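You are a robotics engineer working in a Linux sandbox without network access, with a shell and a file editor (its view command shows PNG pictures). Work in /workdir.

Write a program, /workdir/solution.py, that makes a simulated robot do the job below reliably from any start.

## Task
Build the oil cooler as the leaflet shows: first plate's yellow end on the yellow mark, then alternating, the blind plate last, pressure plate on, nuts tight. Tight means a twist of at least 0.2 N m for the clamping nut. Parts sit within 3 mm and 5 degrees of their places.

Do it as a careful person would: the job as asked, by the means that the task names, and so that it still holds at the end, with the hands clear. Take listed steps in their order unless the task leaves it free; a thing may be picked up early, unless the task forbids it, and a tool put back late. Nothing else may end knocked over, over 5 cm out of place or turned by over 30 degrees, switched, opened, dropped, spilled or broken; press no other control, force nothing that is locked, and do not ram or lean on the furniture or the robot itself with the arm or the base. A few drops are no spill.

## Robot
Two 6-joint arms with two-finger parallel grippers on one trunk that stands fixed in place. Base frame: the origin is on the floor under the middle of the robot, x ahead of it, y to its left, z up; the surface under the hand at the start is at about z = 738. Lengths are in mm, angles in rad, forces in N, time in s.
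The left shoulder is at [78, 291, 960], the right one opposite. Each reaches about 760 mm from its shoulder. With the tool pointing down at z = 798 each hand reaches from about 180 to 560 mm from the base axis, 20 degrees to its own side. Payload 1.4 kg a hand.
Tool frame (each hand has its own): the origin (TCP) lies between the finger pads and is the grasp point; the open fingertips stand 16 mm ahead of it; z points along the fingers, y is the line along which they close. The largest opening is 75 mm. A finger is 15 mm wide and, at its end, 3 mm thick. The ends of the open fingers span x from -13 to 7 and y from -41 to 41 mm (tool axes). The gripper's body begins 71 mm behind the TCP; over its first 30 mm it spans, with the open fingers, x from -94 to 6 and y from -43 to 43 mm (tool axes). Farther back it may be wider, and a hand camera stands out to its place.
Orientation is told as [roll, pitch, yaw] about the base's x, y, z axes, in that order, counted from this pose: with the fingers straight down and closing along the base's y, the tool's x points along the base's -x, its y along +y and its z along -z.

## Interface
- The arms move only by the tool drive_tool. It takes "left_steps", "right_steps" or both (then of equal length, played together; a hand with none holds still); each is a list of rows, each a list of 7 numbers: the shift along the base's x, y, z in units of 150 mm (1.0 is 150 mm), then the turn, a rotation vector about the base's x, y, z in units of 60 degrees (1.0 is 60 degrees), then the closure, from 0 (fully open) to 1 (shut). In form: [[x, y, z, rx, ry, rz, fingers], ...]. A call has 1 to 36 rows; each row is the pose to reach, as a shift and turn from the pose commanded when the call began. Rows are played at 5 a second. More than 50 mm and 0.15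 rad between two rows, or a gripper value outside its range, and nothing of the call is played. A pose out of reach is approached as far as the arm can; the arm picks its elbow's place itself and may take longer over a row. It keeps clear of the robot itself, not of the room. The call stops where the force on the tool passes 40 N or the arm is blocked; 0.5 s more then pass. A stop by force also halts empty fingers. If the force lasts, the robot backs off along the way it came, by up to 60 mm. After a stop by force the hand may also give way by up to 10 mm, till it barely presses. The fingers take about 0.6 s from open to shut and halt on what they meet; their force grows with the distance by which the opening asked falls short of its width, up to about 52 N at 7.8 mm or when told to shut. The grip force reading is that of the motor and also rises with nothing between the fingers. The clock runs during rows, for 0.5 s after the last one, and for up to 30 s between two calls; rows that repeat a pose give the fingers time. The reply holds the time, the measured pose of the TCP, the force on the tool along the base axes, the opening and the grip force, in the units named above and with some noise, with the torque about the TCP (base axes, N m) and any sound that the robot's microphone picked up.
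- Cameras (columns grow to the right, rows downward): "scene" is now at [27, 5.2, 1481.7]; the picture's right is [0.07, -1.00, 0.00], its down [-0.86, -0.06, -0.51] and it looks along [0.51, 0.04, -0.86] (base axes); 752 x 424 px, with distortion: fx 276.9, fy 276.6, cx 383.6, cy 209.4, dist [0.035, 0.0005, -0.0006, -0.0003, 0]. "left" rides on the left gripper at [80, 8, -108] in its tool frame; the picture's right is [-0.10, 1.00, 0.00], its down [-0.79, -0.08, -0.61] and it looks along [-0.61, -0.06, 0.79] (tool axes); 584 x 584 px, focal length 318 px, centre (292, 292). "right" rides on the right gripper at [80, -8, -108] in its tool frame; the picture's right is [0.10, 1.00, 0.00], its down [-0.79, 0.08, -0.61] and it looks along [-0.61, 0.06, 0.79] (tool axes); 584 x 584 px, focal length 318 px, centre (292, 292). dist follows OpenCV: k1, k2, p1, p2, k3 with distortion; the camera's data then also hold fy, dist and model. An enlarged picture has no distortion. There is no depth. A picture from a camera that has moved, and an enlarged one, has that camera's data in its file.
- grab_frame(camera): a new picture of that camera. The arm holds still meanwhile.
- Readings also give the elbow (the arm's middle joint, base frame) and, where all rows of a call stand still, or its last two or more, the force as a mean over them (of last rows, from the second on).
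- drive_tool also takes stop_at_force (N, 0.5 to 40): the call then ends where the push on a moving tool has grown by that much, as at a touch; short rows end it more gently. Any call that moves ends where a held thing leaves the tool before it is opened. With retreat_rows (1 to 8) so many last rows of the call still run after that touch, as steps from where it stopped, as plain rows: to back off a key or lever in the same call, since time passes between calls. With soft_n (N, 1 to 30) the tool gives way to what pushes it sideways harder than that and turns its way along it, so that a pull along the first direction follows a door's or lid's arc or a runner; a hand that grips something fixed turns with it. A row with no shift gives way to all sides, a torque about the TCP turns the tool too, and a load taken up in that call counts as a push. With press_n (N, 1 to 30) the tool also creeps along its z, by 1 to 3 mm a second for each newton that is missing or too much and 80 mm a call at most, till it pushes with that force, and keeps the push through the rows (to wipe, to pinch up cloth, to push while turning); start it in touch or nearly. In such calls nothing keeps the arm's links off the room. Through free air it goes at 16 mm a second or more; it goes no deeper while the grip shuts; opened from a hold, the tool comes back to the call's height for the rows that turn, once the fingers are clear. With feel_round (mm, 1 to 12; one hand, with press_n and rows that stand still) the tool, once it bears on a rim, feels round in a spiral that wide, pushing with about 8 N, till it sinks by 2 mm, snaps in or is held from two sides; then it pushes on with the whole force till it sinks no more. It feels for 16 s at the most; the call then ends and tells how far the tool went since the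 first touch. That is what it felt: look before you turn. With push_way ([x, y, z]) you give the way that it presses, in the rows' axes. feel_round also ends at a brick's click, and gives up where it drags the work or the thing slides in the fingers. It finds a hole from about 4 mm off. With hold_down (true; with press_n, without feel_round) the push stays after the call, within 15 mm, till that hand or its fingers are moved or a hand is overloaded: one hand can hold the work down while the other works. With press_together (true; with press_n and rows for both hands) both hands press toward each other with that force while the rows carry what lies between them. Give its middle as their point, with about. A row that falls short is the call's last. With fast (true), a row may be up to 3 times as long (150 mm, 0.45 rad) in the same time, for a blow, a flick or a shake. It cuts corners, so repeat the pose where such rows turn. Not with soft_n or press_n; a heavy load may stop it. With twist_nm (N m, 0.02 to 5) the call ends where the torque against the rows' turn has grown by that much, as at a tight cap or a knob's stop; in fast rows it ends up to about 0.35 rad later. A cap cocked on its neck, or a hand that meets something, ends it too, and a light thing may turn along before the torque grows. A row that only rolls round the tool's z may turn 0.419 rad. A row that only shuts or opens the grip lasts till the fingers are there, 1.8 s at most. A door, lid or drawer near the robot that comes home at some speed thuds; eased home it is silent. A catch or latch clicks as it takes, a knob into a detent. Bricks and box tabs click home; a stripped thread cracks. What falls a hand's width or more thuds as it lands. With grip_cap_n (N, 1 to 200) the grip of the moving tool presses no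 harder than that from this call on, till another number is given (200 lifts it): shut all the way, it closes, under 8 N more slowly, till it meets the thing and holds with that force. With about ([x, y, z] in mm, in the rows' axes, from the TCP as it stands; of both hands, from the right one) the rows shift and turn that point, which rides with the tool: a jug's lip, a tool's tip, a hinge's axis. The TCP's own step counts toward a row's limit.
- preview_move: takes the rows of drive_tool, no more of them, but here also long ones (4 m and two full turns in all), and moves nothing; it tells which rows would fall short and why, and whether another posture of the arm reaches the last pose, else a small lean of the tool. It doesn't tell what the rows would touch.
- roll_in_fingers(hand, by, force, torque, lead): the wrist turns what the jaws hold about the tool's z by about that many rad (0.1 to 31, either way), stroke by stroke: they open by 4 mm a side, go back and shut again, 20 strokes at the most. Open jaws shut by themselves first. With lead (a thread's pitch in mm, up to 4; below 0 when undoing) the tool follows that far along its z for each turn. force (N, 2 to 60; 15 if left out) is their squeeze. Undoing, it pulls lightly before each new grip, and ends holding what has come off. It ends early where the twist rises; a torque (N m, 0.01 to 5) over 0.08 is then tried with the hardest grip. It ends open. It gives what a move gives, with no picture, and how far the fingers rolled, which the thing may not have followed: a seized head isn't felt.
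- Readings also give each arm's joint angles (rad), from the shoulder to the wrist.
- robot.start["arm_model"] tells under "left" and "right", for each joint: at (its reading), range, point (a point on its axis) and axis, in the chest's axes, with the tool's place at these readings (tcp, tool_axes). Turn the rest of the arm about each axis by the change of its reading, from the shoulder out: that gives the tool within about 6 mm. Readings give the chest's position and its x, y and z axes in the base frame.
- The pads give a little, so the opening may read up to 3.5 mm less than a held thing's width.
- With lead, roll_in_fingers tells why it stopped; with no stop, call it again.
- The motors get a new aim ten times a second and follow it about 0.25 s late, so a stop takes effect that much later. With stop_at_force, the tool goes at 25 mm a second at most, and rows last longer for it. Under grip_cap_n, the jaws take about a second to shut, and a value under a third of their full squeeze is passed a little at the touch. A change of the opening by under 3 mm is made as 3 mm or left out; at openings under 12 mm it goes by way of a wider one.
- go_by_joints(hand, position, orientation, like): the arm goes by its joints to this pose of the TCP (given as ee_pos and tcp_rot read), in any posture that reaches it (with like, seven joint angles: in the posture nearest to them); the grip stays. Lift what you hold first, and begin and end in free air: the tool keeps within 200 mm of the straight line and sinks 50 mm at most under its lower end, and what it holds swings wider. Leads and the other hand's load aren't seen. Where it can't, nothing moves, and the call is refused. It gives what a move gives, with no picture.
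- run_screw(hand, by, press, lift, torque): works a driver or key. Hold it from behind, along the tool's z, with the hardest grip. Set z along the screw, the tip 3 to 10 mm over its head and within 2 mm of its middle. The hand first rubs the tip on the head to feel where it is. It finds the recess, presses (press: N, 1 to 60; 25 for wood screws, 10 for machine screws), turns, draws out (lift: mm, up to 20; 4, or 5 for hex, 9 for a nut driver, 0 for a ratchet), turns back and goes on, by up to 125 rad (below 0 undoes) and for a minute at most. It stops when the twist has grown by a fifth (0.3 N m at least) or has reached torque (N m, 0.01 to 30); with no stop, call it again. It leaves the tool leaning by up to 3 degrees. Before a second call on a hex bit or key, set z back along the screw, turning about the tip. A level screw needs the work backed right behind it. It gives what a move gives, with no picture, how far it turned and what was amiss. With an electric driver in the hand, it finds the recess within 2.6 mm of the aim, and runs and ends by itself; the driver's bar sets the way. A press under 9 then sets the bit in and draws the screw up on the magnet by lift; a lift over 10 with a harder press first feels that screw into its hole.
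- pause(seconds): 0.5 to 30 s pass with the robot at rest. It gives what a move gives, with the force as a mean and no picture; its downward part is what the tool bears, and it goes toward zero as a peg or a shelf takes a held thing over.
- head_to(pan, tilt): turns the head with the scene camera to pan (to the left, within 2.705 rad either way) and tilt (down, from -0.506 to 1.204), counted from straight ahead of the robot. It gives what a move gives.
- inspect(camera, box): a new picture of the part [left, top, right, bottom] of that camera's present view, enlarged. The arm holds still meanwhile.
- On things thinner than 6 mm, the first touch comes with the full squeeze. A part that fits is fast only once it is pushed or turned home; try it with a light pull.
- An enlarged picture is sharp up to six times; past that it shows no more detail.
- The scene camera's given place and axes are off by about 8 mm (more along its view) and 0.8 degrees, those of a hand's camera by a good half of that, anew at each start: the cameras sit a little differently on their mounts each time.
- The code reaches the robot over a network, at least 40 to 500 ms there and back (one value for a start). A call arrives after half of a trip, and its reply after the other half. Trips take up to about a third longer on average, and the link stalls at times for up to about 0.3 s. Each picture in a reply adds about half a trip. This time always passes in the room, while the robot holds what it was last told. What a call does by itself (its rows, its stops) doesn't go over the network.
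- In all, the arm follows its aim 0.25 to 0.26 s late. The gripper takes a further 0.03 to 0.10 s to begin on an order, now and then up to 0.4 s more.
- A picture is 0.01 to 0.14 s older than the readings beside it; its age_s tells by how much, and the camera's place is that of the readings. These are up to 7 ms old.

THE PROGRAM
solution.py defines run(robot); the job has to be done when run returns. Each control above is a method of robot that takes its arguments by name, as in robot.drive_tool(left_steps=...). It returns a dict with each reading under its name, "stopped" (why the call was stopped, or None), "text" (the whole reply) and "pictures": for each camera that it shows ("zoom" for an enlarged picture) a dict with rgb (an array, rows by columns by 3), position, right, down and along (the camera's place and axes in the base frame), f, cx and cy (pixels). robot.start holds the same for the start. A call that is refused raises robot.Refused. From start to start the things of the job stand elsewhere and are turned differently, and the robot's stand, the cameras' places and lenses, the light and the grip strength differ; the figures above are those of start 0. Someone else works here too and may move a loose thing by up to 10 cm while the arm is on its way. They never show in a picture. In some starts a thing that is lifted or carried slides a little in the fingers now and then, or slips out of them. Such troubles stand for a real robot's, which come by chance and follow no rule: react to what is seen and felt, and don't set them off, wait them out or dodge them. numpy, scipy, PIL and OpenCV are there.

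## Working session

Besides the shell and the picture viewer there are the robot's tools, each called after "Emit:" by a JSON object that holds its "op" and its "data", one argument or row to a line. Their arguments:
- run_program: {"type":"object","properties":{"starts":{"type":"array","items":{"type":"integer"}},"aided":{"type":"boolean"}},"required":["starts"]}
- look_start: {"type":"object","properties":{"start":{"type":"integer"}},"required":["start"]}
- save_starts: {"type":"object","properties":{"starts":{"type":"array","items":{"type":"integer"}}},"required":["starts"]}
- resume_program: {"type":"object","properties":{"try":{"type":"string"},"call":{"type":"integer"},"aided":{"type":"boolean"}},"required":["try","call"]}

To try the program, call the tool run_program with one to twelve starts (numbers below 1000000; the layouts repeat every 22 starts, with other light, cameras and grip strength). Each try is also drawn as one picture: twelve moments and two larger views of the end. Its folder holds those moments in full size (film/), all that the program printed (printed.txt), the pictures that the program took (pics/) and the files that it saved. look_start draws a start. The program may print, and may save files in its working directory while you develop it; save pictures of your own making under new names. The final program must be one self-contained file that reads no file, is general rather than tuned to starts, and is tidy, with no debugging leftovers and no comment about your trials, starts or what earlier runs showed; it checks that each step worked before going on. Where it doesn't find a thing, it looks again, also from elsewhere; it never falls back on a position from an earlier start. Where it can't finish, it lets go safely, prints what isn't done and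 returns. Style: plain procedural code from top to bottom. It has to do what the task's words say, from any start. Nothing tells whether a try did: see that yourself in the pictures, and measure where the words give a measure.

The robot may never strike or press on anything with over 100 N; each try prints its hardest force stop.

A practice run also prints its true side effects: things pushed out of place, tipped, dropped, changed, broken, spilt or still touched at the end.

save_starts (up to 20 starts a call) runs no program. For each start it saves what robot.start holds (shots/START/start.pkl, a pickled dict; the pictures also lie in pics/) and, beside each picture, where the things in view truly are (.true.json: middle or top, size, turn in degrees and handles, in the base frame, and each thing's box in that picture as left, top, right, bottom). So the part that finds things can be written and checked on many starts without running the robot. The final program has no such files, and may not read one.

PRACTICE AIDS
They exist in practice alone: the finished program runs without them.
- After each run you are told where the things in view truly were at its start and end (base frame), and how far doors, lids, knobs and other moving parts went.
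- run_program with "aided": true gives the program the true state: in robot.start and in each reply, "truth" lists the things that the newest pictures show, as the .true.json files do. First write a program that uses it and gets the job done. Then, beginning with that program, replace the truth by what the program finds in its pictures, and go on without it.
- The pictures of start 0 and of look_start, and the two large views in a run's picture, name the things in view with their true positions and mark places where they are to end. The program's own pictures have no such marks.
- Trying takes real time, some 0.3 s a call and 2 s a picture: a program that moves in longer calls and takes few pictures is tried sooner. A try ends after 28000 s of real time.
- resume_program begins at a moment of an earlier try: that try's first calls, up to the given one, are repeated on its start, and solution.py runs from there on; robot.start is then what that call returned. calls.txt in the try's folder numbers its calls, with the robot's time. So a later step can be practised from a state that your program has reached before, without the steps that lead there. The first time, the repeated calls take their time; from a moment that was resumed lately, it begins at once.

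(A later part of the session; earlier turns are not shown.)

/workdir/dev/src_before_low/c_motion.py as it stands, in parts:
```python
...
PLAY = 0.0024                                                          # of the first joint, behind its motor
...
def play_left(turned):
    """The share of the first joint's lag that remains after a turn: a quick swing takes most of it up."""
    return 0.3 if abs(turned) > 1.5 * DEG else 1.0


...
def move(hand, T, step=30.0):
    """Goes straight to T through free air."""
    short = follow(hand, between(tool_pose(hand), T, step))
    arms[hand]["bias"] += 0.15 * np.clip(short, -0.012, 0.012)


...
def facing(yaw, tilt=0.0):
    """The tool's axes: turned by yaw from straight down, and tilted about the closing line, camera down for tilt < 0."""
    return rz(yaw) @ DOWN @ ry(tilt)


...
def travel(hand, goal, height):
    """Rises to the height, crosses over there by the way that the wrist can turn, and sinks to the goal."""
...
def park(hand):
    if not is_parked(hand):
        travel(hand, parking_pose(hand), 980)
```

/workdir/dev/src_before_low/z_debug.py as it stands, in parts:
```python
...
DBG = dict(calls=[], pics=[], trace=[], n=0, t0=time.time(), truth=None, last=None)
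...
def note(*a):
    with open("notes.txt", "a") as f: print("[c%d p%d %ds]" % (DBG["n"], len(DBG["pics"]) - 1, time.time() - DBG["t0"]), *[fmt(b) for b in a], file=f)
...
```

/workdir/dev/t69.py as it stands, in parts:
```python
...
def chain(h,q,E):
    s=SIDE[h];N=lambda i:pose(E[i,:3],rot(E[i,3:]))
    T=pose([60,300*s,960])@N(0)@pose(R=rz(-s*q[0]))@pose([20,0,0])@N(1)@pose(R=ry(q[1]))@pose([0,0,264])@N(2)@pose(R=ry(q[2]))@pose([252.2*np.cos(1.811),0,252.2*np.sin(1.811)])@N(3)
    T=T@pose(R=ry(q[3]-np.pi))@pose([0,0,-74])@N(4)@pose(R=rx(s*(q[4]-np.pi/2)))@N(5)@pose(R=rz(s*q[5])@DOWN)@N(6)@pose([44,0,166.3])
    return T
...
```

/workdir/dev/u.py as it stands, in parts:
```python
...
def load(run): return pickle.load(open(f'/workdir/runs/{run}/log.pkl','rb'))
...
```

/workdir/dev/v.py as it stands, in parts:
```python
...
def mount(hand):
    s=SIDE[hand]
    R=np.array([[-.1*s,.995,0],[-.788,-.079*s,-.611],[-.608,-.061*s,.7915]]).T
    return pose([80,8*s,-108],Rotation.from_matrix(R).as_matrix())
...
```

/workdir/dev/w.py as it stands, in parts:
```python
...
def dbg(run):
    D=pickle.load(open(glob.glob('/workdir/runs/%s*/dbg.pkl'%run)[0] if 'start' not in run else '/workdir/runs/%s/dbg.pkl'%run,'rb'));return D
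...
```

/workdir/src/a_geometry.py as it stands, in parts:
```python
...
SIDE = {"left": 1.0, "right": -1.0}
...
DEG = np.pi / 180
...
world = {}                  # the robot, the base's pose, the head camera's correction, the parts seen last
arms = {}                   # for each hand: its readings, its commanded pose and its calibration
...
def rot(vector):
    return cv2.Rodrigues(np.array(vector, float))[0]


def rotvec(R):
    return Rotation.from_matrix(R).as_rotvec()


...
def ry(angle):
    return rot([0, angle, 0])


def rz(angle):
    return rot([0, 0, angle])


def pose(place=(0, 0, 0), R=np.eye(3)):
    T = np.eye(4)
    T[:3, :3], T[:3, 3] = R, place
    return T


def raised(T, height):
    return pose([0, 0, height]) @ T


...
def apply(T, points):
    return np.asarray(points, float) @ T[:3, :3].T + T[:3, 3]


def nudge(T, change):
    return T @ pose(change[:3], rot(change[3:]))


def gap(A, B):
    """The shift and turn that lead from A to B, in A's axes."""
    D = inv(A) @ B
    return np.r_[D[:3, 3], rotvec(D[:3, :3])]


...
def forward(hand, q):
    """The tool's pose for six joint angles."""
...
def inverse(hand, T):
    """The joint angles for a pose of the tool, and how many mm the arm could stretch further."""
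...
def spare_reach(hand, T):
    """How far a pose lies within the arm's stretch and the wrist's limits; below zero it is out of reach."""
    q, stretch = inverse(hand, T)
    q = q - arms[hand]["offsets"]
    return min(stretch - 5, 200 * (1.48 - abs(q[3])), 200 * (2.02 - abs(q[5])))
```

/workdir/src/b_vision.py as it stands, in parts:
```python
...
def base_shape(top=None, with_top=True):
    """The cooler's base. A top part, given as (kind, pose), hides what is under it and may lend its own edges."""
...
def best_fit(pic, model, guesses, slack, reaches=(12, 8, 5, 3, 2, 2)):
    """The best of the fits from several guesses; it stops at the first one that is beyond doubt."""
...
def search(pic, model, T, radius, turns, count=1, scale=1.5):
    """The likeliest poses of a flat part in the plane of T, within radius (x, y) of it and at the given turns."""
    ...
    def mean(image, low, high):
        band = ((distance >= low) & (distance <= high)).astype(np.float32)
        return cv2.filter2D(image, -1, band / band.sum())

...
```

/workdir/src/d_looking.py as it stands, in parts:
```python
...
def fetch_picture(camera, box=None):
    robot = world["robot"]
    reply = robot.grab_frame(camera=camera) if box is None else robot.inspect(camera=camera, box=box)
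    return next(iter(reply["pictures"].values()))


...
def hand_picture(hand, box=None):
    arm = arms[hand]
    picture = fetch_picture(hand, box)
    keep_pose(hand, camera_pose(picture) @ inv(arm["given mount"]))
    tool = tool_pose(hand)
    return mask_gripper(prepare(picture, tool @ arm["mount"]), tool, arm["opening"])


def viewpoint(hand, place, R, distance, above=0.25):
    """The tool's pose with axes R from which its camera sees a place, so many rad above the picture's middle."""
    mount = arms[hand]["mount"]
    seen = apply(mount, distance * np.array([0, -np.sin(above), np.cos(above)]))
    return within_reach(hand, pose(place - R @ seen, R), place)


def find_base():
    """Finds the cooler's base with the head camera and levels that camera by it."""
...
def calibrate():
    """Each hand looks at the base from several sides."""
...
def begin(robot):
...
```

```bash
cd /workdir/dev && cat > t74.py <<'E'
from w import *
V=pickle.load(open('views.pkl','rb'))
def jac(h,q):
    T=forward(h,q);return np.array([(forward(h,q+d)-T)[:3,3]*1e4 for d in np.eye(6)*1e-4]).T
def tool(h,q,o,e,m):
    if m=='null':
        J=jac(h,q);o=o-e[0]*10*np.linalg.pinv(J)@J@o
    if m=='null2':
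        J=jac(h,q);o=o+e-np.linalg.pinv(J)@J@e
    if m=='null3':
        J=jac(h,q);d=np.r_[0,0,0,e[3:]];d[:3]=-np.linalg.solve(J[:,:3],J@d);o=o+d
    T=forward(h,q+o)
    if m=='az': A=rz(-SIDE[h]*q[0]);T[:3,:3]=rot(A@e[:3])@T[:3,:3];T[:3,3]+=A@e[3:]*100
    return T
def solve(v,h,m=None,wide=.1):
    a=v['arms'][h];X=[x for x in v['views'] if x['hand']==h and x['quality']>0.75]
    def mis(x):
        y=x*spread;base=nudge(v['base'],[*y[:3],0,0,y[3]]);mount=nudge(a['given mount'],y[10:16])
        out=[x]+[gap(base,tool(h,w['q'],y[4:10],y[16:],m)@mount@w['seen'])/[0.8,0.8,0.5,0.003,0.003,0.003] for w in X]
        return np.concatenate(out+[apply(mount,t)/0.2 for t in a['fingers']])
    spread=np.array([15,15,15,.015]+[wide]*6+[5]*3+[.01]*3+[.1]*6)
    r=least_squares(mis,np.zeros(22));y=r.x*spread;return r.cost*2,y,nudge(v['base'],[*y[:3],0,0,y[3]])[:3,3]-v['true']+[0,0,2],r.fun[22:22+6*len(X)].reshape(-1,6)
if __name__=='__main__':
  for run,h in (('034_start50','right'),('034_start40','right'),('032_start11','right'),('034_start56','left'),('033_start15','left'),('033_start13','right'),('034_start63','left'),('034_start45','left'),('034_start46','left'),('034_start53','left')):
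    v=V[run];R={e:solve(v,h,e) for e in (None,'null','null2','null3','az')}
    e=min(R,key=lambda e:R[e][0]);print(run,{e:round(r[0]) for e,r in R.items()},e,R[e][1][4:10]/DEG,R[e][1][16:]/DEG,R[e][2]);print('    ',R[None][1][4:10]/DEG,R[None][2],R[None][1][10:13],R[None][1][13:16]/DEG)
    if run[-2:] in('50','40'): print(R[None][3].round(1))
E
python t74.py
```

```text
034_start50 {None: 658, 'null': 649, 'null2': 592, 'null3': 625, 'az': 388} az [ 0.51  0.39 -3.67  7.87  1.77  0.19] [  1.54  -0.05  -2.02 -28.1   -8.29  -1.42] [-41.72 -48.22  19.82]
     [-1.33 -1.04 -4.98 10.68  0.45 -0.33] [-11.02 -21.57  37.3 ] [-0.28  1.58  5.63] [-0.73  0.75 -0.94]
[[ -7.5  -7.1   2.5  -2.3   0.   -2.9]
 [ -4.4   2.4   1.6  -1.3   0.1   0.1]
 [-12.7  -8.    1.5  -0.1   0.9  -5.2]
 [  6.2   3.8  -2.2   2.    1.1   2.2]
 [  3.9   4.6  -0.5   1.3   0.2   2.1]
 [  4.    1.6  -3.6   1.4  -0.4   0.4]
 [  6.3  -1.1   0.2  -0.9   0.9   1.1]
 [  4.2   3.9   0.5  -0.2   1.1   2.2]]
034_start40 {None: 242, 'null': 219, 'null2': 189, 'null3': 211, 'az': 146} az [ -1.19   2.84 -11.44  17.91   2.39   3.09] [ -1.08  -0.71   1.34  -8.71 -11.39  -4.23] [-12.66 -43.44  30.06]
     [ -0.7    0.87 -12.72  20.44   3.37   3.48] [-21.58 -24.01  58.03] [-4.44 -1.14 -4.43] [-0.15  0.07 -0.55]
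[[ 0.6 -2.5 -1.6 -2.5  0.7  3.6]
 [-2.7  0.3 -0.9 -2.4 -0.3  2.3]
 [ 0.2 -4.1  1.9 -0.1 -0.4  1.9]
 [ 3.4  1.1  1.   1.8  0.9 -1.3]
 [-4.8  5.7 -0.8  0.6 -0.5 -1.8]
 [-0.2  0.   0.5  2.2  0.5 -4.3]
 [ 2.9  1.6 -0.5  1.9  0.8 -2.5]
 [ 0.6 -2.   0.4 -1.  -0.7  2.1]]
032_start11 {None: 203, 'null': 196, 'null2': 164, 'null3': 175, 'az': 123} az [-3.31  1.92 -3.87  8.67  0.93 -0.07] [-1.99 -0.93  3.13 -2.84  1.1  -0.17] [ -8.85 -23.41  11.48]
     [-0.59  1.07 -4.44  9.11  2.83  1.28] [-11.49  -9.32  20.76] [-2.86 -1.02  0.23] [-0.16  0.41 -0.5 ]
034_start56 {None: 104, 'null': 104, 'null2': 90, 'null3': 100, 'az': 65} az [ 1.08  1.7   0.35 -5.42 -1.27  2.06] [-0.2  -0.36  1.59 -7.61  0.29  1.15] [ 3.54 -9.32 -9.24]
     [ 0.01  1.18  0.66 -5.55 -1.38  1.69] [17.92 -8.11 -8.95] [-1.49  1.81  3.92] [0.06 0.44 0.24]
033_start15 {None: 109, 'null': 108, 'null2': 92, 'null3': 106, 'az': 74} az [ 0.52  0.74 -1.85  6.3   0.69  0.67] [ 0.47 -0.53  1.05 -6.58  1.69 -0.18] [-25.34   6.51  10.96]
     [-0.3   0.16 -1.63  6.15  1.15  0.46] [-13.91   4.31  14.17] [ 2.95 -0.82 -4.25] [-0.37 -0.59  0.11]
033_start13 {None: 132, 'null': 131, 'null2': 111, 'null3': 124, 'az': 77} az [-1.54  1.03 -2.07  4.64  0.43 -2.77] [ -0.4    0.46   1.09 -13.34  -1.02  -0.32] [-14.73 -27.31   8.86]
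     [-0.68  0.69 -2.44  5.8   0.86 -2.17] [-5.33 -8.   12.91] [ -5.15   3.4  -11.27] [ 0.12  0.29 -0.79]
034_start63 {None: 90, 'null': 83, 'null2': 75, 'null3': 79, 'az': 66} az [ 0.36  1.44  0.65 -5.21  2.58 -0.14] [ 0.83 -0.88 -1.53 -4.21 -2.01  1.33] [11.01  0.91 -9.74]
     [ 1.7   0.85  0.51 -5.34  3.37  0.43] [17.36 -6.03 -6.91] [-5.39 -5.51 -1.75] [-0.37 -0.09 -0.15]
034_start45 {None: 34, 'null': 34, 'null2': 32, 'null3': 33, 'az': 29} az [ 0.02  0.    0.01 -0.15  0.32  2.05] [ 0.37  0.05 -0.18 -3.67 -0.53 -0.05] [-4.57  2.71  2.85]
     [ 0.21 -0.13  0.07 -0.04  0.66  2.2 ] [0.45 0.03 3.53] [ -4.51  -3.48 -10.78] [-0.08 -0.34  0.24]
034_start46 {None: 28, 'null': 26, 'null2': 24, 'null3': 26, 'az': 19} az [ 0.27 -0.21  0.17  1.08  2.55  0.14] [ 0.26  0.35  0.23 -5.    0.17 -0.26] [-11.74  10.07   5.1 ]
     [ 0.09 -0.11  0.26  1.24  2.78  0.05] [-3.97  9.01  4.2 ] [-1.02  0.72 -1.9 ] [-0.22  0.16  0.25]
034_start53 {None: 43, 'null': 42, 'null2': 39, 'null3': 43, 'az': 35} az [-0.74  0.08  0.21  2.18  0.45 -0.15] [ 0.19 -0.18  0.44 -4.01  1.49  0.26] [-10.88  13.51   3.52]
     [-1.06 -0.17  0.21  2.27  0.65 -0.21] [-4.96 10.95  4.75] [0.56 4.17 4.03] [-0.07 -0.13 -0.16]
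```

```bash
cd /workdir && cat > dev/e16.py <<'E'

def run(robot):
    begin(robot)
    for hand in SIDE: park(hand)
    find_base(); calibrate()
    model = base_shape(); out = []
    for hand, s in SIDE.items():
        base = world["base"]
        T0 = viewpoint(hand, base[:3, 3], ry(-15 * DEG) @ facing(s * -60 * DEG, -15 * DEG), 340)
        q0 = inverse(hand, T0)[0]
        travel(hand, T0, base[2, 3] + 130)
        E = np.eye(6)
        sweeps = [E[0] * a for a in (0, .07, .14, .21, .28, .14, 0, -.07, -.14, -.21, -.28, -.14)]
        sweeps += [(E[1] * 0.55 - E[2] + 0.65 * E[3]) * a for a in (-.2, 0, .2, .4, .6, .8, .9, .4)]
        sweeps += [E[3] * a for a in (0, .15, .3, -.15, -.3)]
        sweeps += [E[4] * a for a in (0, .15, .3, -.15, -.3)]
        sweeps += [E[5] * a for a in (0, .5, 1, -.5, -1)]
        sweeps += [(-E[1] + E[3]) * a for a in (0, .1, .2)]
        sweeps += [(-E[2] + E[3]) * a for a in (0, .15, .3)]
        for d in sweeps:
            T = forward(hand, q0 + d)
            if T[2, 3] < base[2, 3] + 90 or spare_reach(hand, T) < -4: continue
            try: move(hand, T)
            except Trouble as t: note(t)
            pic = hand_picture(hand)
            guesses = itertools.chain([base], (T for height in (0, -20, 20) for T in search(pic, model, raised(base, height), (60, 60), np.arange(-8, 9, 2) * DEG, 1, 2.5)))
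            seen, quality = best_fit(pic, model, guesses, (30, 30, 30, 0.1, 0.1, 0.1), (16, 12, 8, 8, 5, 3, 2, 2))
            out.append(dict(hand=hand, d=d, q=inverse(hand, arms[hand]["read"])[0], seen=inv(pic["pose"]) @ seen, quality=quality))
        park(hand)
    fetch_picture("scene")
    pickle.dump(dict(views=out, truth=DBG["truth"]), open("sweep.pkl", "wb"))
E
./build.sh ../dev/e16.py; cat build.sh; ls runs | tail -3; df -h /workdir | tail -1
```

```text
#!/bin/bash
# build.sh [experiment.py] : development build;  build.sh final : clean build
cd /workdir/src
if [ "$1" = final ]; then cat [a-y]_*.py | grep -v '#dbg$' > ../solution.py
else cat [a-y]_*.py $1 z_debug.py > ../solution.py; fi
python -m py_compile ../solution.py; rm -rf ../__pycache__
034_start56
034_start61
034_start63
/dev/vda        252G   17G   65G  20% /
```

Emit:
{"op": "run_program", "data": {
  "starts": [50,40],
  "aided": true
}}

```text
start 50: the program ran to its end; ended at 199 s after 214 calls; force stops 0; side effects: none; picture: runs/035_start50/film.png
truly, at the start (base frame, mm): channel plate middle [356.0, 295.0, 756.0], turned -87.0 degrees; channel plate middle [444.0, 300.0, 756.0], turned -87.0 degrees; channel plate middle [532.0, 304.0, 756.0], turned -87.0 degrees; channel plate middle [620.0, 309.0, 756.0], turned -87.0 degrees; channel plate middle [388.0, -201.0, 756.0], turned -82.0 degrees; channel plate middle [475.0, -189.0, 756.0], turned -82.0 degrees; channel plate middle [562.0, -178.0, 756.0], turned -82.0 degrees; channel plate middle [649.0, -166.0, 756.0], turned -82.0 degrees; blind plate middle [647.0, 70.0, 756.0], turned -96.0 degrees; pressure plate middle [381.0, 42.0, 757.0], turned -86.0 degrees; clamping nut middle [409.0,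 437.0, 748.0], turned -80.0 degrees; clamping nut middle [525.0, 436.0, 748.0], turned -77.0 degrees; clamping nut middle [491.0, -353.0, 748.0], turned -70.0 degrees; clamping nut middle [631.0, -357.0, 748.0], turned -163.0 degrees; distance tube middle [489.0, -435.0, 823.0], turned -88.0 degrees; drive shaft middle [491.0, -493.0, 827.0], turned -88.0 degrees
truly, at the end (base frame, mm): channel plate middle [356.0, 295.0, 756.0], turned -87.0 degrees; channel plate middle [444.0, 300.0, 756.0], turned -87.0 degrees; channel plate middle [532.0, 304.0, 756.0], turned -87.0 degrees; channel plate middle [620.0, 309.0, 756.0], turned -87.0 degrees; channel plate middle [388.0, -201.0, 756.0], turned -82.0 degrees; channel plate middle [475.0, -189.0, 756.0], turned -82.0 degrees; channel plate middle [562.0, -178.0, 756.0], turned -82.0 degrees; channel plate middle [649.0, -166.0, 756.0], turned -82.0 degrees; blind plate middle [647.0, 70.0, 756.0], turned -96.0 degrees; pressure plate middle [381.0, 42.0, 757.0], turned -86.0 degrees; clamping nut middle [409.0, 437.0, 748.0], turned -80.0 degrees; clamping nut middle [525.0, 436.0, 748.0], turned -77.0 degrees; clamping nut middle [491.0, -353.0, 748.0], turned -70.0 degrees; clamping nut middle [631.0, -357.0, 748.0], turned -163.0 degrees; retaining cap middle [397.0, -584.0, 748.0], turned -88.0 degrees; distance tube middle [493.0, -551.0, 823.0], turned -88.0 degrees

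start 40: the program ran to its end; ended at 184 s after 210 calls; force stops 0; side effects: none; picture: runs/035_start40/film.png
truly, at the start (base frame, mm): channel plate middle [398.0, 329.0, 763.0], turned -89.0 degrees; channel plate middle [486.0, 331.0, 763.0], turned -89.0 degrees; channel plate middle [574.0, 333.0, 763.0], turned -89.0 degrees; channel plate middle [662.0, 335.0, 763.0], turned -89.0 degrees; channel plate middle [372.0, -127.0, 763.0], turned -99.0 degrees; channel plate middle [459.0, -140.0, 763.0], turned -99.0 degrees; channel plate middle [546.0, -153.0, 763.0], turned -99.0 degrees; channel plate middle [633.0, -166.0, 763.0], turned -99.0 degrees; blind plate middle [657.0, 114.0, 763.0], turned -98.0 degrees; pressure plate middle [411.0, 101.0, 764.0], turned -87.0 degrees; clamping nut middle [383.0, 485.0, 755.0], turned -74.0 degrees; clamping nut middle [516.0, 467.0, 755.0], turned 13.0 degrees; clamping nut middle [385.0, -294.0, 755.0], turned -126.0 degrees; clamping nut middle [533.0, -303.0, 755.0], turned -110.0 degrees; drive shaft middle [458.0, -435.0, 833.0], turned -93.0 degrees; distance tube middle [461.0, -377.0, 829.0], turned -93.0 degrees
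truly, at the end (base frame, mm): channel plate middle [398.0, 329.0, 763.0], turned -89.0 degrees; channel plate middle [486.0, 331.0, 763.0], turned -89.0 degrees; channel plate middle [574.0, 333.0, 763.0], turned -89.0 degrees; channel plate middle [662.0, 335.0, 763.0], turned -89.0 degrees; channel plate middle [372.0, -127.0, 763.0], turned -99.0 degrees; channel plate middle [459.0, -140.0, 763.0], turned -99.0 degrees; channel plate middle [546.0, -153.0, 763.0], turned -99.0 degrees; channel plate middle [633.0, -166.0, 763.0], turned -99.0 degrees; blind plate middle [657.0, 114.0, 763.0], turned -98.0 degrees; pressure plate middle [411.0, 101.0, 764.0], turned -87.0 degrees; clamping nut middle [383.0, 485.0, 755.0], turned -74.0 degrees; clamping nut middle [516.0, 467.0, 755.0], turned 13.0 degrees; clamping nut middle [385.0, -294.0, 755.0], turned -126.0 degrees; clamping nut middle [533.0, -303.0, 755.0], turned -110.0 degrees; retaining cap middle [357.0, -518.0, 754.0], turned -93.0 degrees; filter candle middle [423.0, -573.0, 818.0], turned -93.0 degrees
```

```bash
cd /workdir/dev && cat > t75.py <<'E'
from w import *
for run,old,h in (('035_start50','034_start50','right'),('035_start40','034_start40','right')):
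    S=pickle.load(open('/workdir/runs/%s/sweep.pkl'%run,'rb'));a=dbg(run)['arms'][h]
    D=dbg(old);P=[t for t in D['truth'] if t['name']=='channel plate'];c=np.mean([t['centre'] for t in P],0);z=min(t['centre'][2] for t in P)-2
    B=pose([c[0],c[1],z],rz(np.mean([t['yaw']%180 for t in P])*DEG));print(run,h,B[:3,3])
    for w in S['views']:
        if w['hand']!=h or w['quality']<.7: continue
        R=forward(h,w['q']);T=B@inv(w['seen'])@inv(a['mount']);A=rz(SIDE[h]*w['q'][0])
        print('  ',w['q'],((inverse(h,T)[0]-w['q'])/DEG).round(1),R[:3,3].round(),((T-R)[:3,3]).round(1),(rotvec(T[:3,:3]@R[:3,:3].T)/DEG).round(1))
E
python t75.py
```

```text
035_start50 right [531.88  45.75 792.  ]
   [ 0.63  0.36  1.5   0.75  1.59 -0.47] [-1.3  3.5 -3.4  4.2 -0.2 -1.8] [440. -53. 967.] [  4.4 -10.4 -12.4] [-3.   3.2  0.4]
   [ 0.7   0.36  1.5   0.75  1.59 -0.47] [-1.4  3.4 -2.9  4.  -0.2 -1.9] [422. -28. 968.] [  4.8 -11.3 -13.8] [-3.4  3.   0.3]
   [ 0.77  0.35  1.5   0.75  1.59 -0.47] [-1.5  3.2 -2.5  3.7 -0.3 -2. ] [403.  -3. 970.] [  5.5 -11.8 -14.7] [-3.6  2.8  0.4]
   [ 0.84  0.36  1.51  0.75  1.59 -0.47] [-1.6  3.1 -2.4  3.8 -0.1 -2.1] [380.  20. 967.] [  6.6 -12.8 -13.8] [-3.9  2.4  0.3]
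   [ 0.91  0.35  1.5   0.76  1.59 -0.47] [-1.7  3.1 -2.1  3.7 -0.3 -2.2] [356.  41. 970.] [  7.5 -13.6 -16.3] [-4.2  2.4  0.3]
   [ 0.77  0.36  1.5   0.75  1.59 -0.48] [-1.2  3.2 -2.5  3.9 -0.2 -2. ] [403.  -1. 969.] [  3.8 -10.6 -14.2] [-3.7  2.7  0.7]
   [ 0.63  0.36  1.5   0.75  1.59 -0.48] [-1.   3.4 -3.2  4.  -0.2 -1.7] [439. -52. 968.] [  2.9  -8.  -12.5] [-3.   3.1  0.6]
   [ 0.56  0.35  1.5   0.75  1.59 -0.48] [-1.   3.8 -3.6  4.2 -0.4 -1.7] [455. -79. 969.] [  3.   -7.4 -13.1] [-2.7  3.5  0.7]
   [ 0.49  0.36  1.51  0.75  1.59 -0.48] [-0.8  3.6 -3.6  4.2 -0.3 -1.5] [ 469. -107.  968.] [  2.2  -6.2 -11.9] [-2.3  3.5  0.7]
   [ 0.42  0.36  1.5   0.75  1.59 -0.48] [-0.7  3.6 -3.7  4.1 -0.2 -1.3] [ 483. -137.  969.] [  1.6  -5.2 -11.7] [-2.   3.6  0.6]
   [ 0.35  0.36  1.5   0.75  1.59 -0.47] [-0.5  3.7 -3.8  4.2 -0.1 -1.2] [ 493. -166.  969.] [  1.1  -3.9 -11.8] [-1.8  3.7  0.7]
   [ 0.49  0.36  1.5   0.75  1.59 -0.47] [-1.1  3.7 -3.7  4.2 -0.3 -1.5] [ 472. -107.  970.] [  3.   -8.  -12.2] [-2.4  3.5  0.4]
   [ 0.63  0.25  1.7   0.63  1.59 -0.47] [-1.4  3.5 -2.9  3.7 -0.4 -1.9] [422. -65. 960.] [  4.6 -10.  -13.7] [-3.   3.2  0.4]
   [ 0.62  0.35  1.51  0.75  1.59 -0.48] [-1.1  3.5 -3.5  4.2 -0.3 -1.8] [441. -55. 969.] [  3.6  -8.5 -12.2] [-3.   3.2  0.6]
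   [ 0.63  0.46  1.31  0.87  1.59 -0.48] [-1.3  3.7 -3.9  4.5 -0.2 -1.8] [454. -42. 975.] [  4.2 -10.4 -12.2] [-3.   3.2  0.4]
   [ 0.63  0.58  1.1   1.01  1.59 -0.48] [-1.2  3.9 -4.5  4.8 -0.1 -1.7] [465. -34. 981.] [  3.8 -10.5 -11.8] [-2.9  3.1  0.4]
   [ 0.63  0.69  0.9   1.14  1.59 -0.48] [-1.   4.5 -5.9  5.6 -0.  -1.6] [474. -29. 985.] [  3.   -9.8 -11.8] [-2.9  3.2  0.4]
   [ 0.63  0.79  0.72  1.26  1.59 -0.48] [-0.9  5.4 -7.8  6.7  0.  -1.5] [478. -27. 982.] [  1.8 -10.  -11.4] [-2.9  3.2  0.5]
   [ 0.62  0.85  0.6   1.33  1.59 -0.48] [-0.3  5.3 -7.7  6.9 -0.  -1.3] [481. -26. 984.] [ -3.6  -7.  -11.9] [-2.9  3.4  0.9]
   [ 0.63  0.58  1.07  1.03  1.59 -0.47] [-0.9  4.3 -5.7  5.1 -0.1 -1.6] [465. -31. 987.] [ 5.4 -6.9 -9.2] [-2.7  2.6  0.6]
   [ 0.63  0.36  1.48  0.77  1.59 -0.47] [-1.   3.6 -3.5  4.2 -0.2 -1.7] [441. -54. 970.] [  3.   -7.9 -12.8] [-3.1  3.2  0.7]
   [ 0.63  0.36  1.5   0.9   1.59 -0.47] [-1.   3.5 -3.3  4.  -0.  -1.7] [411. -75. 959.] [  2.7  -8.6 -10.2] [-2.9  3.2  0.6]
   [ 0.63  0.36  1.5   1.06  1.59 -0.47] [-1.2  3.3 -3.1  3.9  0.2 -1.7] [381. -95. 952.] [ 2.9 -9.5 -7.1] [-2.8  3.1  0.5]
   [ 0.63  0.36  1.5   0.6   1.6  -0.47] [-1.3  3.5 -3.3  4.3 -0.5 -1.8] [467. -35. 984.] [  4.7  -9.5 -15.4] [-3.1  3.3  0.5]
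   [ 0.63  0.36  1.5   0.45  1.59 -0.48] [-1.1  3.6 -3.3  4.2 -0.5 -1.7] [ 492.  -16. 1005.] [  5.3  -7.7 -18.4] [-3.3  3.2  0.5]
   [ 0.63  0.36  1.5   0.76  1.59 -0.48] [-1.1  3.4 -3.3  3.9 -0.2 -1.7] [438. -54. 967.] [  4.2  -8.3 -11.4] [-2.8  2.9  0.5]
   [ 0.63  0.36  1.5   0.76  1.74 -0.47] [-1.2  3.5 -3.1  3.7 -0.5 -2. ] [452. -75. 974.] [  4.2  -8.8 -13. ] [-3.   3.3  0.7]
   [ 0.63  0.36  1.51  0.75  1.89 -0.48] [-1.2  3.5 -3.1  3.4 -0.5 -2. ] [462. -98. 980.] [  4.8  -7.8 -12.5] [-2.9  3.4  0.7]
   [ 0.62  0.35  1.51  0.74  1.44 -0.48] [-1.   3.5 -3.4  4.4 -0.  -1.7] [427. -33. 968.] [  3.1  -8.4 -12.9] [-3.1  3.   0.6]
   [ 0.63  0.36  1.5   0.75  1.29 -0.48] [-1.2  3.5 -3.4  4.6  0.1 -1.8] [410. -12. 967.] [  4.4 -10.6 -13.2] [-3.1  2.9  0.2]
   [ 0.63  0.36  1.51  0.75  1.58 -0.48] [-1.   3.4 -3.2  4.  -0.2 -1.7] [439. -54. 966.] [  3.2  -8.3 -12.7] [-3.   3.1  0.6]
   [0.63 0.36 1.49 0.75 1.59 0.02] [-1.2  3.4 -3.1  4.1 -0.1 -1.8] [425. -37. 967.] [  3.1 -10.2 -13.2] [-3.2  3.2  0.4]
   [0.63 0.36 1.49 0.76 1.59 0.52] [-1.2  3.5 -3.1  4.1 -0.2 -1.8] [416. -19. 967.] [  2.8 -10.1 -14.1] [-3.2  3.3  0.5]
   [ 0.63  0.36  1.5   0.75  1.59 -0.98] [-1.   3.6 -3.2  3.9 -0.3 -1.7] [460. -60. 976.] [  3.9  -7.  -14.2] [-3.   3.1  0.7]
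   [ 0.62  0.36  1.5   0.76  1.59 -1.47] [-0.8  3.3 -2.4  3.  -0.2 -1.6] [478. -57. 987.] [  3.5  -5.2 -17. ] [-2.7  2.9  0.7]
   [ 0.63  0.36  1.5   0.75  1.59 -0.48] [-1.   3.5 -3.3  4.1 -0.2 -1.8] [441. -54. 969.] [  3.2  -8.3 -13.1] [-3.1  3.2  0.7]
   [ 0.63  0.26  1.5   0.85  1.59 -0.48] [-1.4  3.4 -2.7  3.6 -0.4 -1.8] [ 419.  -67. 1003.] [  4.4  -9.8 -13.2] [-3.   3.2  0.4]
   [ 0.63  0.16  1.5   0.95  1.59 -0.47] [-1.2  3.2 -2.2  3.3 -0.4 -1.9] [ 397.  -85. 1034.] [  3.4  -7.7 -12.9] [-3.   3.2  0.7]
   [ 0.63  0.36  1.5   0.75  1.59 -0.47] [-1.2  3.5 -3.4  4.2 -0.3 -1.8] [439. -54. 967.] [  3.7  -9.2 -12.3] [-3.   3.2  0.5]
   [ 0.63  0.36  1.35  0.9   1.59 -0.47] [-1.   3.5 -3.2  4.  -0.2 -1.7] [ 440.  -54. 1005.] [  3.4  -8.4 -12.8] [-3.   3.1  0.5]
   [ 0.63  0.36  1.21  1.04  1.59 -0.47] [-1.   3.4 -3.1  4.  -0.1 -1.6] [ 434.  -58. 1041.] [  3.5  -8.4 -12.8] [-3.   3.1  0.4]
035_start40 right [540.8  99.  799. ]
   [ 0.74  0.52  1.25  0.78  1.59 -0.42] [-1.5  6.  -7.5  9.3  1.9 -0.3] [446.  25. 979.] [  5.9 -20.2 -19.4] [-6.5  4.7 -2.2]
   [ 0.81  0.53  1.24  0.77  1.6  -0.41] [-1.8  5.7 -6.8  9.   1.8 -0.5] [425.  53. 978.] [  7.6 -22.1 -20.7] [-6.9  4.2 -2.2]
   [ 0.88  0.53  1.25  0.78  1.59 -0.42] [-1.9  5.3 -5.9  8.6  1.8 -0.6] [398.  75. 976.] [  8.7 -23.8 -21.4] [-7.3  3.7 -2.3]
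   [ 0.95  0.52  1.25  0.77  1.59 -0.42] [-2.   5.  -5.4  8.5  1.8 -0.8] [373.  99. 980.] [ 10.6 -24.7 -22.2] [-7.7  3.3 -2.2]
   [ 1.02  0.53  1.24  0.78  1.6  -0.41] [-2.1  4.6 -5.1  8.6  1.8 -1. ] [343. 120. 977.] [ 12.3 -26.  -20.9] [-8.   2.7 -2.2]
   [ 0.88  0.52  1.25  0.77  1.59 -0.42] [-1.5  5.2 -6.2  8.7  1.9 -0.7] [397.  77. 977.] [  7.3 -21.4 -19.6] [-7.3  3.5 -1.9]
   [ 0.75  0.51  1.25  0.77  1.59 -0.41] [-1.3  6.  -7.5  9.3  1.9 -0.4] [445.  26. 980.] [  4.9 -18.6 -19.3] [-6.6  4.6 -1.9]
   [ 0.67  0.52  1.26  0.77  1.59 -0.42] [-1.1  6.2 -7.8  9.3  1.8 -0.2] [467.  -3. 977.] [  3.3 -16.7 -19.5] [-6.1  5.1 -1.9]
   [ 0.6   0.52  1.25  0.78  1.59 -0.42] [-0.9  6.3 -7.9  9.4  1.9  0.2] [488. -33. 976.] [  0.8 -15.2 -19.8] [-5.6  5.6 -2. ]
   [ 0.54  0.52  1.25  0.78  1.6  -0.42] [-0.6  6.2 -7.7  9.3  1.9  0.5] [505. -62. 977.] [ -1.6 -13.4 -20.3] [-5.2  6.  -2.1]
   [ 0.46  0.52  1.25  0.77  1.59 -0.42] [-0.4  6.1 -7.6  9.3  2.   0.8] [522. -93. 977.] [ -3.8 -11.5 -20.2] [-4.7  6.4 -2.1]
   [ 0.6   0.52  1.26  0.77  1.59 -0.42] [-1.2  6.4 -8.   9.4  1.8  0.3] [489. -34. 975.] [  2.2 -17.2 -20.1] [-5.5  5.7 -2.3]
   [ 0.74  0.41  1.45  0.65  1.6  -0.41] [-1.8  5.7 -6.1  8.3  1.5 -0.5] [434.  11. 972.] [  6.6 -20.2 -22. ] [-6.4  4.9 -2.2]
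   [ 0.75  0.52  1.26  0.77  1.59 -0.42] [-1.6  5.9 -7.3  9.1  1.9 -0.3] [445.  26. 977.] [  6.5 -20.5 -19. ] [-6.5  4.5 -2.2]
   [ 0.74  0.63  1.05  0.91  1.59 -0.42] [-1.   6.  -7.9  9.8  2.   0. ] [459.  32. 982.] [  0.8 -19.5 -19.3] [-6.6  4.8 -2. ]
   [ 0.74  0.74  0.85  1.03  1.59 -0.42] [-1.1  5.9 -8.  10.3  2.2  0.5] [465.  39. 982.] [ -2.4 -23.7 -19.4] [-6.8  4.9 -2.5]
   [ 0.74  0.85  0.66  1.16  1.6  -0.42] [-0.9  5.7 -7.8 10.6  2.4  1. ] [468.  43. 979.] [ -7.2 -25.9 -19.4] [-7.   5.1 -2.8]
   [ 0.75  0.74  0.86  1.03  1.6  -0.41] [-1.1  6.3 -8.3 10.5  2.2  0.5] [462.  42. 978.] [ -2.  -23.5 -20.5] [-7.   5.  -2.5]
   [ 0.74  0.52  1.25  0.78  1.6  -0.41] [-1.3  6.1 -7.4  9.2  1.8 -0.3] [448.  24. 979.] [  4.3 -18.4 -20.5] [-6.5  4.8 -1.9]
   [ 0.74  0.52  1.26  0.93  1.59 -0.42] [-1.6  5.9 -7.1  9.   2.1 -0.5] [419.   1. 964.] [  5.  -21.3 -14.8] [-6.8  4.4 -1.9]
   [ 0.74  0.52  1.25  1.07  1.59 -0.41] [-1.4  5.9 -7.3  9.1  2.4 -0.5] [395. -21. 957.] [  4.  -20.3  -9.8] [-7.   4.1 -1.5]
   [ 0.74  0.51  1.26  0.63  1.6  -0.42] [-1.2  6.  -7.4  9.3  1.6 -0.2] [471.  42. 996.] [  5.5 -16.9 -24.2] [-6.3  5.  -2.1]
   [ 0.74  0.52  1.25  0.47  1.59 -0.42] [-1.3  6.  -7.4  9.6  1.5  0. ] [ 493.   65. 1019.] [  7.3 -16.3 -29.5] [-6.2  5.4 -2.4]
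   [ 0.74  0.52  1.27  0.75  1.59 -0.41] [-1.4  6.1 -7.6  9.3  1.8 -0.3] [447.  26. 975.] [  5.1 -18.7 -19.8] [-6.5  4.7 -2. ]
   [ 0.74  0.52  1.26  0.77  1.74 -0.42] [-1.5  6.  -7.3  8.9  1.6 -0.5] [460.   4. 979.] [  5.8 -18.8 -18.4] [-6.3  4.6 -1.9]
   [ 0.74  0.52  1.25  0.78  1.89 -0.41] [-1.6  5.7 -6.7  8.   1.6 -0.5] [472. -16. 987.] [  6.4 -18.4 -18. ] [-6.   4.4 -1.9]
   [ 0.74  0.52  1.26  0.77  1.45 -0.42] [-1.3  6.2 -8.  10.   2.  -0.3] [431.  43. 977.] [  4.9 -19.  -20.3] [-6.9  4.9 -2.1]
   [ 0.74  0.52  1.26  0.77  1.29 -0.42] [-1.2  6.2 -7.8 10.1  2.1 -0.3] [413.  61. 979.] [  4.8 -18.8 -21.7] [-7.1  4.9 -2. ]
   [ 0.74  0.52  1.24  0.78  1.59 -0.41] [-1.3  6.  -7.5  9.3  1.7 -0.4] [448.  25. 981.] [  4.6 -18.4 -19.6] [-6.5  4.7 -1.9]
   [0.75 0.53 1.24 0.78 1.6  0.09] [-1.6  6.  -7.2  9.1  1.9 -0.3] [430.  42. 977.] [  6.2 -20.3 -21.2] [-6.6  4.7 -2.2]
   [0.74 0.52 1.25 0.77 1.59 0.59] [-1.2  6.  -7.1  8.9  2.  -0.3] [421.  57. 979.] [  5.6 -17.1 -22.3] [-6.6  4.5 -1.9]
   [ 0.74  0.52  1.25  0.77  1.6  -0.92] [-1.2  6.  -7.1  9.   1.8 -0.2] [468.  19. 986.] [  4.4 -17.8 -22.1] [-6.5  4.7 -1.9]
   [ 0.74  0.52  1.25  0.78  1.59 -1.41] [-1.2  5.9 -6.9  8.8  1.9 -0.2] [484.  24. 996.] [  5.5 -17.5 -24.4] [-6.5  4.6 -2. ]
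   [ 0.74  0.52  1.25  0.77  1.6  -0.42] [-1.3  6.  -7.2  9.1  1.8 -0.3] [449.  25. 979.] [  4.2 -18.2 -21.1] [-6.5  4.8 -1.9]
   [ 0.74  0.42  1.24  0.87  1.59 -0.41] [-1.4  5.9 -6.5  8.5  1.7 -0.4] [ 429.    9. 1020.] [  5.2 -18.2 -21.2] [-6.6  4.8 -2. ]
   [ 0.74  0.32  1.23  0.98  1.6  -0.41] [-1.5  5.5 -5.4  7.7  1.7 -0.4] [ 407.  -11. 1053.] [  5.3 -17.7 -21. ] [-6.5  4.7 -2. ]
   [ 0.74  0.52  1.27  0.76  1.59 -0.42] [-1.3  6.  -7.4  9.3  1.8 -0.3] [446.  24. 975.] [  4.6 -18.8 -19.3] [-6.5  4.7 -2. ]
   [ 0.74  0.51  1.11  0.91  1.59 -0.42] [-1.3  6.  -7.2  8.9  1.8 -0.3] [ 444.   22. 1016.] [  4.5 -18.5 -20.4] [-6.4  4.6 -2. ]
   [ 0.74  0.52  0.96  1.07  1.59 -0.42] [-1.2  6.2 -7.7  9.4  1.9 -0. ] [ 437.   14. 1051.] [  2.9 -18.7 -20. ] [-6.4  4.7 -2.2]
```

```bash
cd /workdir/dev && cat > t76.py <<'E'
from w import *
V=pickle.load(open('views.pkl','rb'))
def jac(h,q):
    T=forward(h,q);out=[]
    for d in np.eye(6)*1e-4:
        U=forward(h,q+d);out.append(np.r_[(U-T)[:3,3]/1000,rotvec(U[:3,:3]@T[:3,:3].T)]*1e4)
    return np.array(out).T
def off(h,w,o,e,m):
    J=w['J'] if not m or 'T' not in m else jac(h,w['q']+o);d=np.r_[e[:3]/1000,0,0,0]
    if m is None: return o
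    if m.startswith('max'): c=np.linalg.solve(J,d);c*=min(1,0.14*np.exp(e[3])/(np.abs(c).max()+1e-9))
    if m.startswith('norm'): c=np.linalg.solve(J,d);c*=min(1,0.18*np.exp(e[3])/(norm(c)+1e-9))
    if m.startswith('dls'): W=np.diag([1,1,1]+[np.exp(e[4])]*3);J=W@J;c=J.T@np.linalg.solve(J@J.T+(0.03*np.exp(e[3]))**2*np.eye(6),d)
    return o+c
def solve(v,h,m=None,extra=[]):
    a=v['arms'][h];X=[x for x in v['views']+extra if x['hand']==h and x['quality']>0.75]
    for w in X: w['J']=jac(h,w['q'])
    def mis(x):
        y=x*spread;base=nudge(B,[*y[:3],0,0,y[3]]);mount=nudge(a['given mount'],y[10:16])
        out=[x]+[gap(base,forward(h,w['q']+off(h,w,y[4:10],y[16:],m))@mount@w['seen'])/[0.8,0.8,0.5,0.003,0.003,0.003] for w in X]
        return np.concatenate(out+[apply(mount,t)/0.2 for t in a['fingers']])
    B=pose(np.array(v['true'])-[0,0,2],v['base'][:3,:3])
    spread=np.array([15,15,15,.015]+[.05]*6+[5]*3+[.01]*3+[25]*3+[.5,.5])
    x0=np.zeros(21);x0[16:19]=.1
    r=least_squares(mis,x0);y=r.x*spread;return r.cost*2,y,nudge(B,[*y[:3],0,0,y[3]])[:3,3]-B[:3,3],r.fun[21:21+6*len(X)].reshape(-1,6)
if __name__=='__main__':
  for run,h in (('034_start50','right'),('034_start40','right'),('032_start11','right'),('034_start56','left'),('033_start15','left'),('033_start13','right'),('034_start63','left'),('034_start45','left'),('034_start46','left'),('034_start53','left')):
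    v=V[run];R={e:solve(v,h,e) for e in (None,'max','maxT','norm','dls')}
    e=min(R,key=lambda e:R[e][0]);print(run,{e:round(r[0]) for e,r in R.items()},e,R[e][1][4:10]/DEG,R[e][1][16:],R[e][2])
E
python t76.py
```

```text
034_start50 {None: 676, 'max': 98, 'maxT': 98, 'norm': 98, 'dls': 419} norm [-0.64 -0.07  0.46  4.2   0.46 -1.99] [ 30.81 -18.24   2.26   0.4    0.  ] [ 16.17 -27.49   8.8 ]
034_start40 {None: 302, 'max': 143, 'maxT': 121, 'norm': 142, 'dls': 185} maxT [-0.37  0.91  1.59  6.06  3.27  3.32] [28.46 13.46  7.15  0.82  0.  ] [ 7.58 -2.68  0.63]
032_start11 {None: 215, 'max': 113, 'maxT': 115, 'norm': 113, 'dls': 121} norm [-0.66 -0.38  1.84  4.31  2.73  0.93] [13.74 17.14  7.59  0.25  0.  ] [-3.3   1.83  8.42]
034_start56 {None: 109, 'max': 42, 'maxT': 40, 'norm': 43, 'dls': 97} maxT [ 0.15  0.07 -0.59 -3.18 -1.43  1.62] [-16.14  23.78  12.46   0.29   0.  ] [-3.48 14.59 14.09]
033_start15 {None: 114, 'max': 52, 'maxT': 48, 'norm': 52, 'dls': 80} maxT [-0.18 -0.36  0.98  4.04  0.98 -0.06] [23.68  9.61  4.89  0.48  0.  ] [ 5.39 14.56 10.11]
033_start13 {None: 137, 'max': 51, 'maxT': 49, 'norm': 51, 'dls': 71} maxT [-0.6  -0.12  0.87  3.25  0.65 -2.89] [15.66 -0.71  5.92  0.28  0.  ] [ 5.78 -9.48  9.26]
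034_start63 {None: 95, 'max': 48, 'maxT': 48, 'norm': 94, 'dls': 95} max [ 1.4  -0.04 -1.24 -2.57  3.52  0.65] [-20.76  -5.34   7.31  -0.04   0.  ] [-5.22 -5.97 12.34]
034_start45 {None: 34, 'max': 34, 'maxT': 34, 'norm': 34, 'dls': 34} dls [ 0.   -0.34  0.71 -0.44  0.65  2.09] [-1.39 -8.1   2.6   0.29 -0.06] [-1.16 -5.49  4.37]
034_start46 {None: 30, 'max': 28, 'maxT': 27, 'norm': 28, 'dls': 24} dls [ 0.12 -0.72  2.21 -0.03  2.79  0.02] [ 7.33 -8.02  6.76  0.44 -0.14] [-0.87  2.44  4.83]
034_start53 {None: 45, 'max': 37, 'maxT': 37, 'norm': 37, 'dls': 39} maxT [-0.7  -0.38  1.02  1.65  0.59 -0.4 ] [10.12  6.05  3.22 -0.16  0.  ] [ 2.42 14.29  5.5 ]
```

```bash
cd /workdir/dev && cat > t77.py <<'E'
from w import *
V=pickle.load(open('views.pkl','rb'))
def jac(h,q):
    s=SIDE[h];T=forward(h,q);p=T[:3,3];A=rz(-s*q[0]);o=np.array([60,300*s,960.]);fa=1.811-q[1]-q[2]
    P=ry(q[1]+q[2]+q[3]-np.pi);p1=o+A@[20,0,0];p2=p1+A@[264*np.sin(q[1]),0,264*np.cos(q[1])];p3=p2+A@[252.2*np.cos(fa),0,252.2*np.sin(fa)]
    p4=p-T[:3,:3]@[44,0,166.3]
    ax=[np.array([0,0,-s]),A[:,1],A[:,1],A[:,1],s*(A@P)[:,0],-s*T[:3,2]]
    return np.array([np.r_[np.cross(a,p-c)/1000,a] for a,c in zip(ax,[o,p1,p2,p3,p4,p4])]).T
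def off(h,w,o,e,m):
    q=w['q'];d=np.r_[e[:3]/1000,0,0,0];cap=0.14*np.exp(e[3])
    if m is None: return o
    J=w['J'] if 'T' not in m else jac(h,q+o)
    lam=0.01*np.exp(2*e[4]) if 'D' in m else 0
    sol=lambda J:J.T@np.linalg.solve(J@J.T+lam**2*np.eye(6),d)
    def lim(c):
        if 'max' in m: return c*min(1,cap/(np.abs(c).max()+1e-9))
        if 'norm' in m: return c*min(1,1.3*cap/(norm(c)+1e-9))
        if 'tanh' in m: return c*np.tanh(norm(c)/cap/1.3)*cap*1.3/(norm(c)+1e-9)
        if 'clip' in m: return np.clip(c,-cap,cap)
    c=lim(sol(J))
    if 'I' in m:
        for _ in range(3): c=lim(sol(jac(h,q+o+c)))
    return o+c
def solve(v,h,m=None,extra=[]):
    a=v['arms'][h];X=[x for x in v['views']+extra if x['hand']==h and x['quality']>0.75]
    for w in X: w['J']=jac(h,w['q'])
    def mis(x):
        y=x*spread;base=nudge(B,[*y[:3],0,0,y[3]]);mount=nudge(a['given mount'],y[10:16])
        out=[x]+[gap(base,forward(h,w['q']+off(h,w,y[4:10],y[16:],m))@mount@w['seen'])/[0.8,0.8,0.5,0.003,0.003,0.003] for w in X]
        return np.concatenate(out+[apply(mount,t)/0.2 for t in a['fingers']])
    B=pose(np.array(v['true'])-[0,0,2],v['base'][:3,:3])
    spread=np.array([1,1,1,.015]+[.05]*6+[5]*3+[.01]*3+[25]*3+[.5,.5])
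    x0=np.zeros(21);x0[4:10]=a['offsets']/.05;x0[16]=a['offsets'][3]*10
    r=least_squares(mis,x0,max_nfev=30);y=r.x*spread;return r.cost*2,y,nudge(B,[*y[:3],0,0,y[3]])[:3,3]-B[:3,3],r.fun[21:21+6*len(X)].reshape(-1,6),X
def sweep(run):
    S=pickle.load(open('/workdir/runs/%s/sweep.pkl'%run,'rb'))['views'];p=0
    for a,b in zip(S,S[1:]):
        t=b['q'][0]-a.get('q0',a['q'][0]);p=np.clip(p-t,-PLAY,PLAY)*play_left(t);b['q0']=b['q'][0];b['q']=b['q']+[p,0,0,0,0,0]
    return S
if __name__=='__main__':
  for run,h in (('034_start50','right'),('034_start40','right')):
    v=V[run];S=sweep(run.replace('034','035'));R={e:solve(v,h,e,S) for e in ('max','maxT','norm','maxD','normD','tanh','clip','maxI','normI','normID')}
    for e in R: print(run,e,round(R[e][0]),R[e][1][4:10]/DEG,R[e][1][16:],R[e][2])
E
time python t77.py
```

```text
034_start50 max 708 [ 2.14 -0.09  1.9   2.79  0.39 -1.3 ] [ 31.1  -13.5    4.32   0.66   0.  ] [ 0.85 -0.05  3.29]
034_start50 maxT 698 [ 2.06  0.19  1.44  2.98  0.09 -1.06] [ 30.14 -12.28   3.34   0.53   0.  ] [ 0.7  -0.16  2.68]
034_start50 norm 710 [ 2.18 -0.11  1.93  2.78  0.39 -1.3 ] [ 31.45 -13.71   4.34   0.63   0.  ] [ 0.89 -0.03  3.28]
034_start50 maxD 710 [ 2.16 -0.09  1.9   2.79  0.39 -1.3 ] [ 31.24 -13.68   4.29   0.65  -0.5 ] [ 0.83 -0.07  3.27]
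034_start50 normD 712 [ 2.2  -0.11  1.93  2.78  0.39 -1.3 ] [ 31.59 -13.87   4.31   0.63  -0.52] [ 0.88 -0.04  3.26]
034_start50 tanh 774 [ 2.75  0.57  0.24  3.76  0.5  -1.37] [ 34.35 -22.84  -0.31   0.51   0.  ] [-0.12 -0.85  2.17]
034_start50 clip 1472 [-0.97  0.18 -1.5   5.78  0.1  -1.23] [  7.86   9.61 -14.47  -0.67   0.  ] [-1.31 -1.08 -1.71]
034_start50 maxI 743 [ 0.77  0.58  1.01  2.98  0.12 -1.34] [19.59 -5.73  3.52  0.32  0.  ] [ 0.29 -0.23  3.22]
034_start50 normI 742 [ 0.77  0.59  0.98  3.    0.12 -1.34] [19.56 -5.77  3.5   0.27  0.  ] [ 0.29 -0.23  3.24]
034_start50 normID 744 [ 0.82  0.61  0.93  3.03  0.12 -1.34] [19.71 -6.26  3.33  0.25 -0.52] [ 0.22 -0.29  3.19]
034_start40 max 824 [-2.25 -0.27 -1.06  9.77  2.39  1.79] [ 14.99  34.09 -10.65   1.36   0.  ] [3.04 2.62 1.82]
034_start40 maxT 706 [-0.26  0.39  2.32  5.66  2.74  2.22] [26.59 15.9  10.03  0.77  0.  ] [2.83 2.14 3.58]
034_start40 norm 761 [-0.29 -0.11  3.26  5.2   2.82  2.12] [26.98 16.69 11.72  0.8   0.  ] [2.78 2.1  4.2 ]
034_start40 maxD 889 [-0.19  0.87 -3.82 11.39  2.84  2.03] [ 29.89  18.46 -11.92  -0.21   1.09] [0.62 0.29 2.17]
034_start40 normD 894 [-0.17  1.04 -4.15 11.54  2.84  1.97] [ 30.59  18.68 -12.04  -0.21   1.13] [0.7  0.35 2.03]
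034_start40 tanh 779 [-0.3  -0.4   3.82  4.91  2.81  2.11] [33.75 21.68 14.38  1.04  0.  ] [3.27 2.51 3.88]
034_start40 clip 932 [-1.5   0.55 -5.32 13.13  2.55  1.69] [ 18.35  26.53 -25.57   0.91   0.  ] [3.45 2.83 0.34]
034_start40 maxI 768 [-0.44 -1.13  5.73  3.78  2.73  1.78] [24.32 15.74 10.27  0.83  0.  ] [1.59 1.13 3.47]
034_start40 normI 766 [-0.44 -1.13  5.74  3.77  2.73  1.79] [24.34 15.74 10.28  0.77  0.  ] [1.6  1.13 3.46]
034_start40 normID 797 [ 1.41 -0.78  0.35  8.88  2.69  2.25] [ 44.13   4.84 -10.18   0.42   0.82] [2.37 1.48 0.92]
real	1m39.681s
user	1m39.238s
sys	0m0.094s
```

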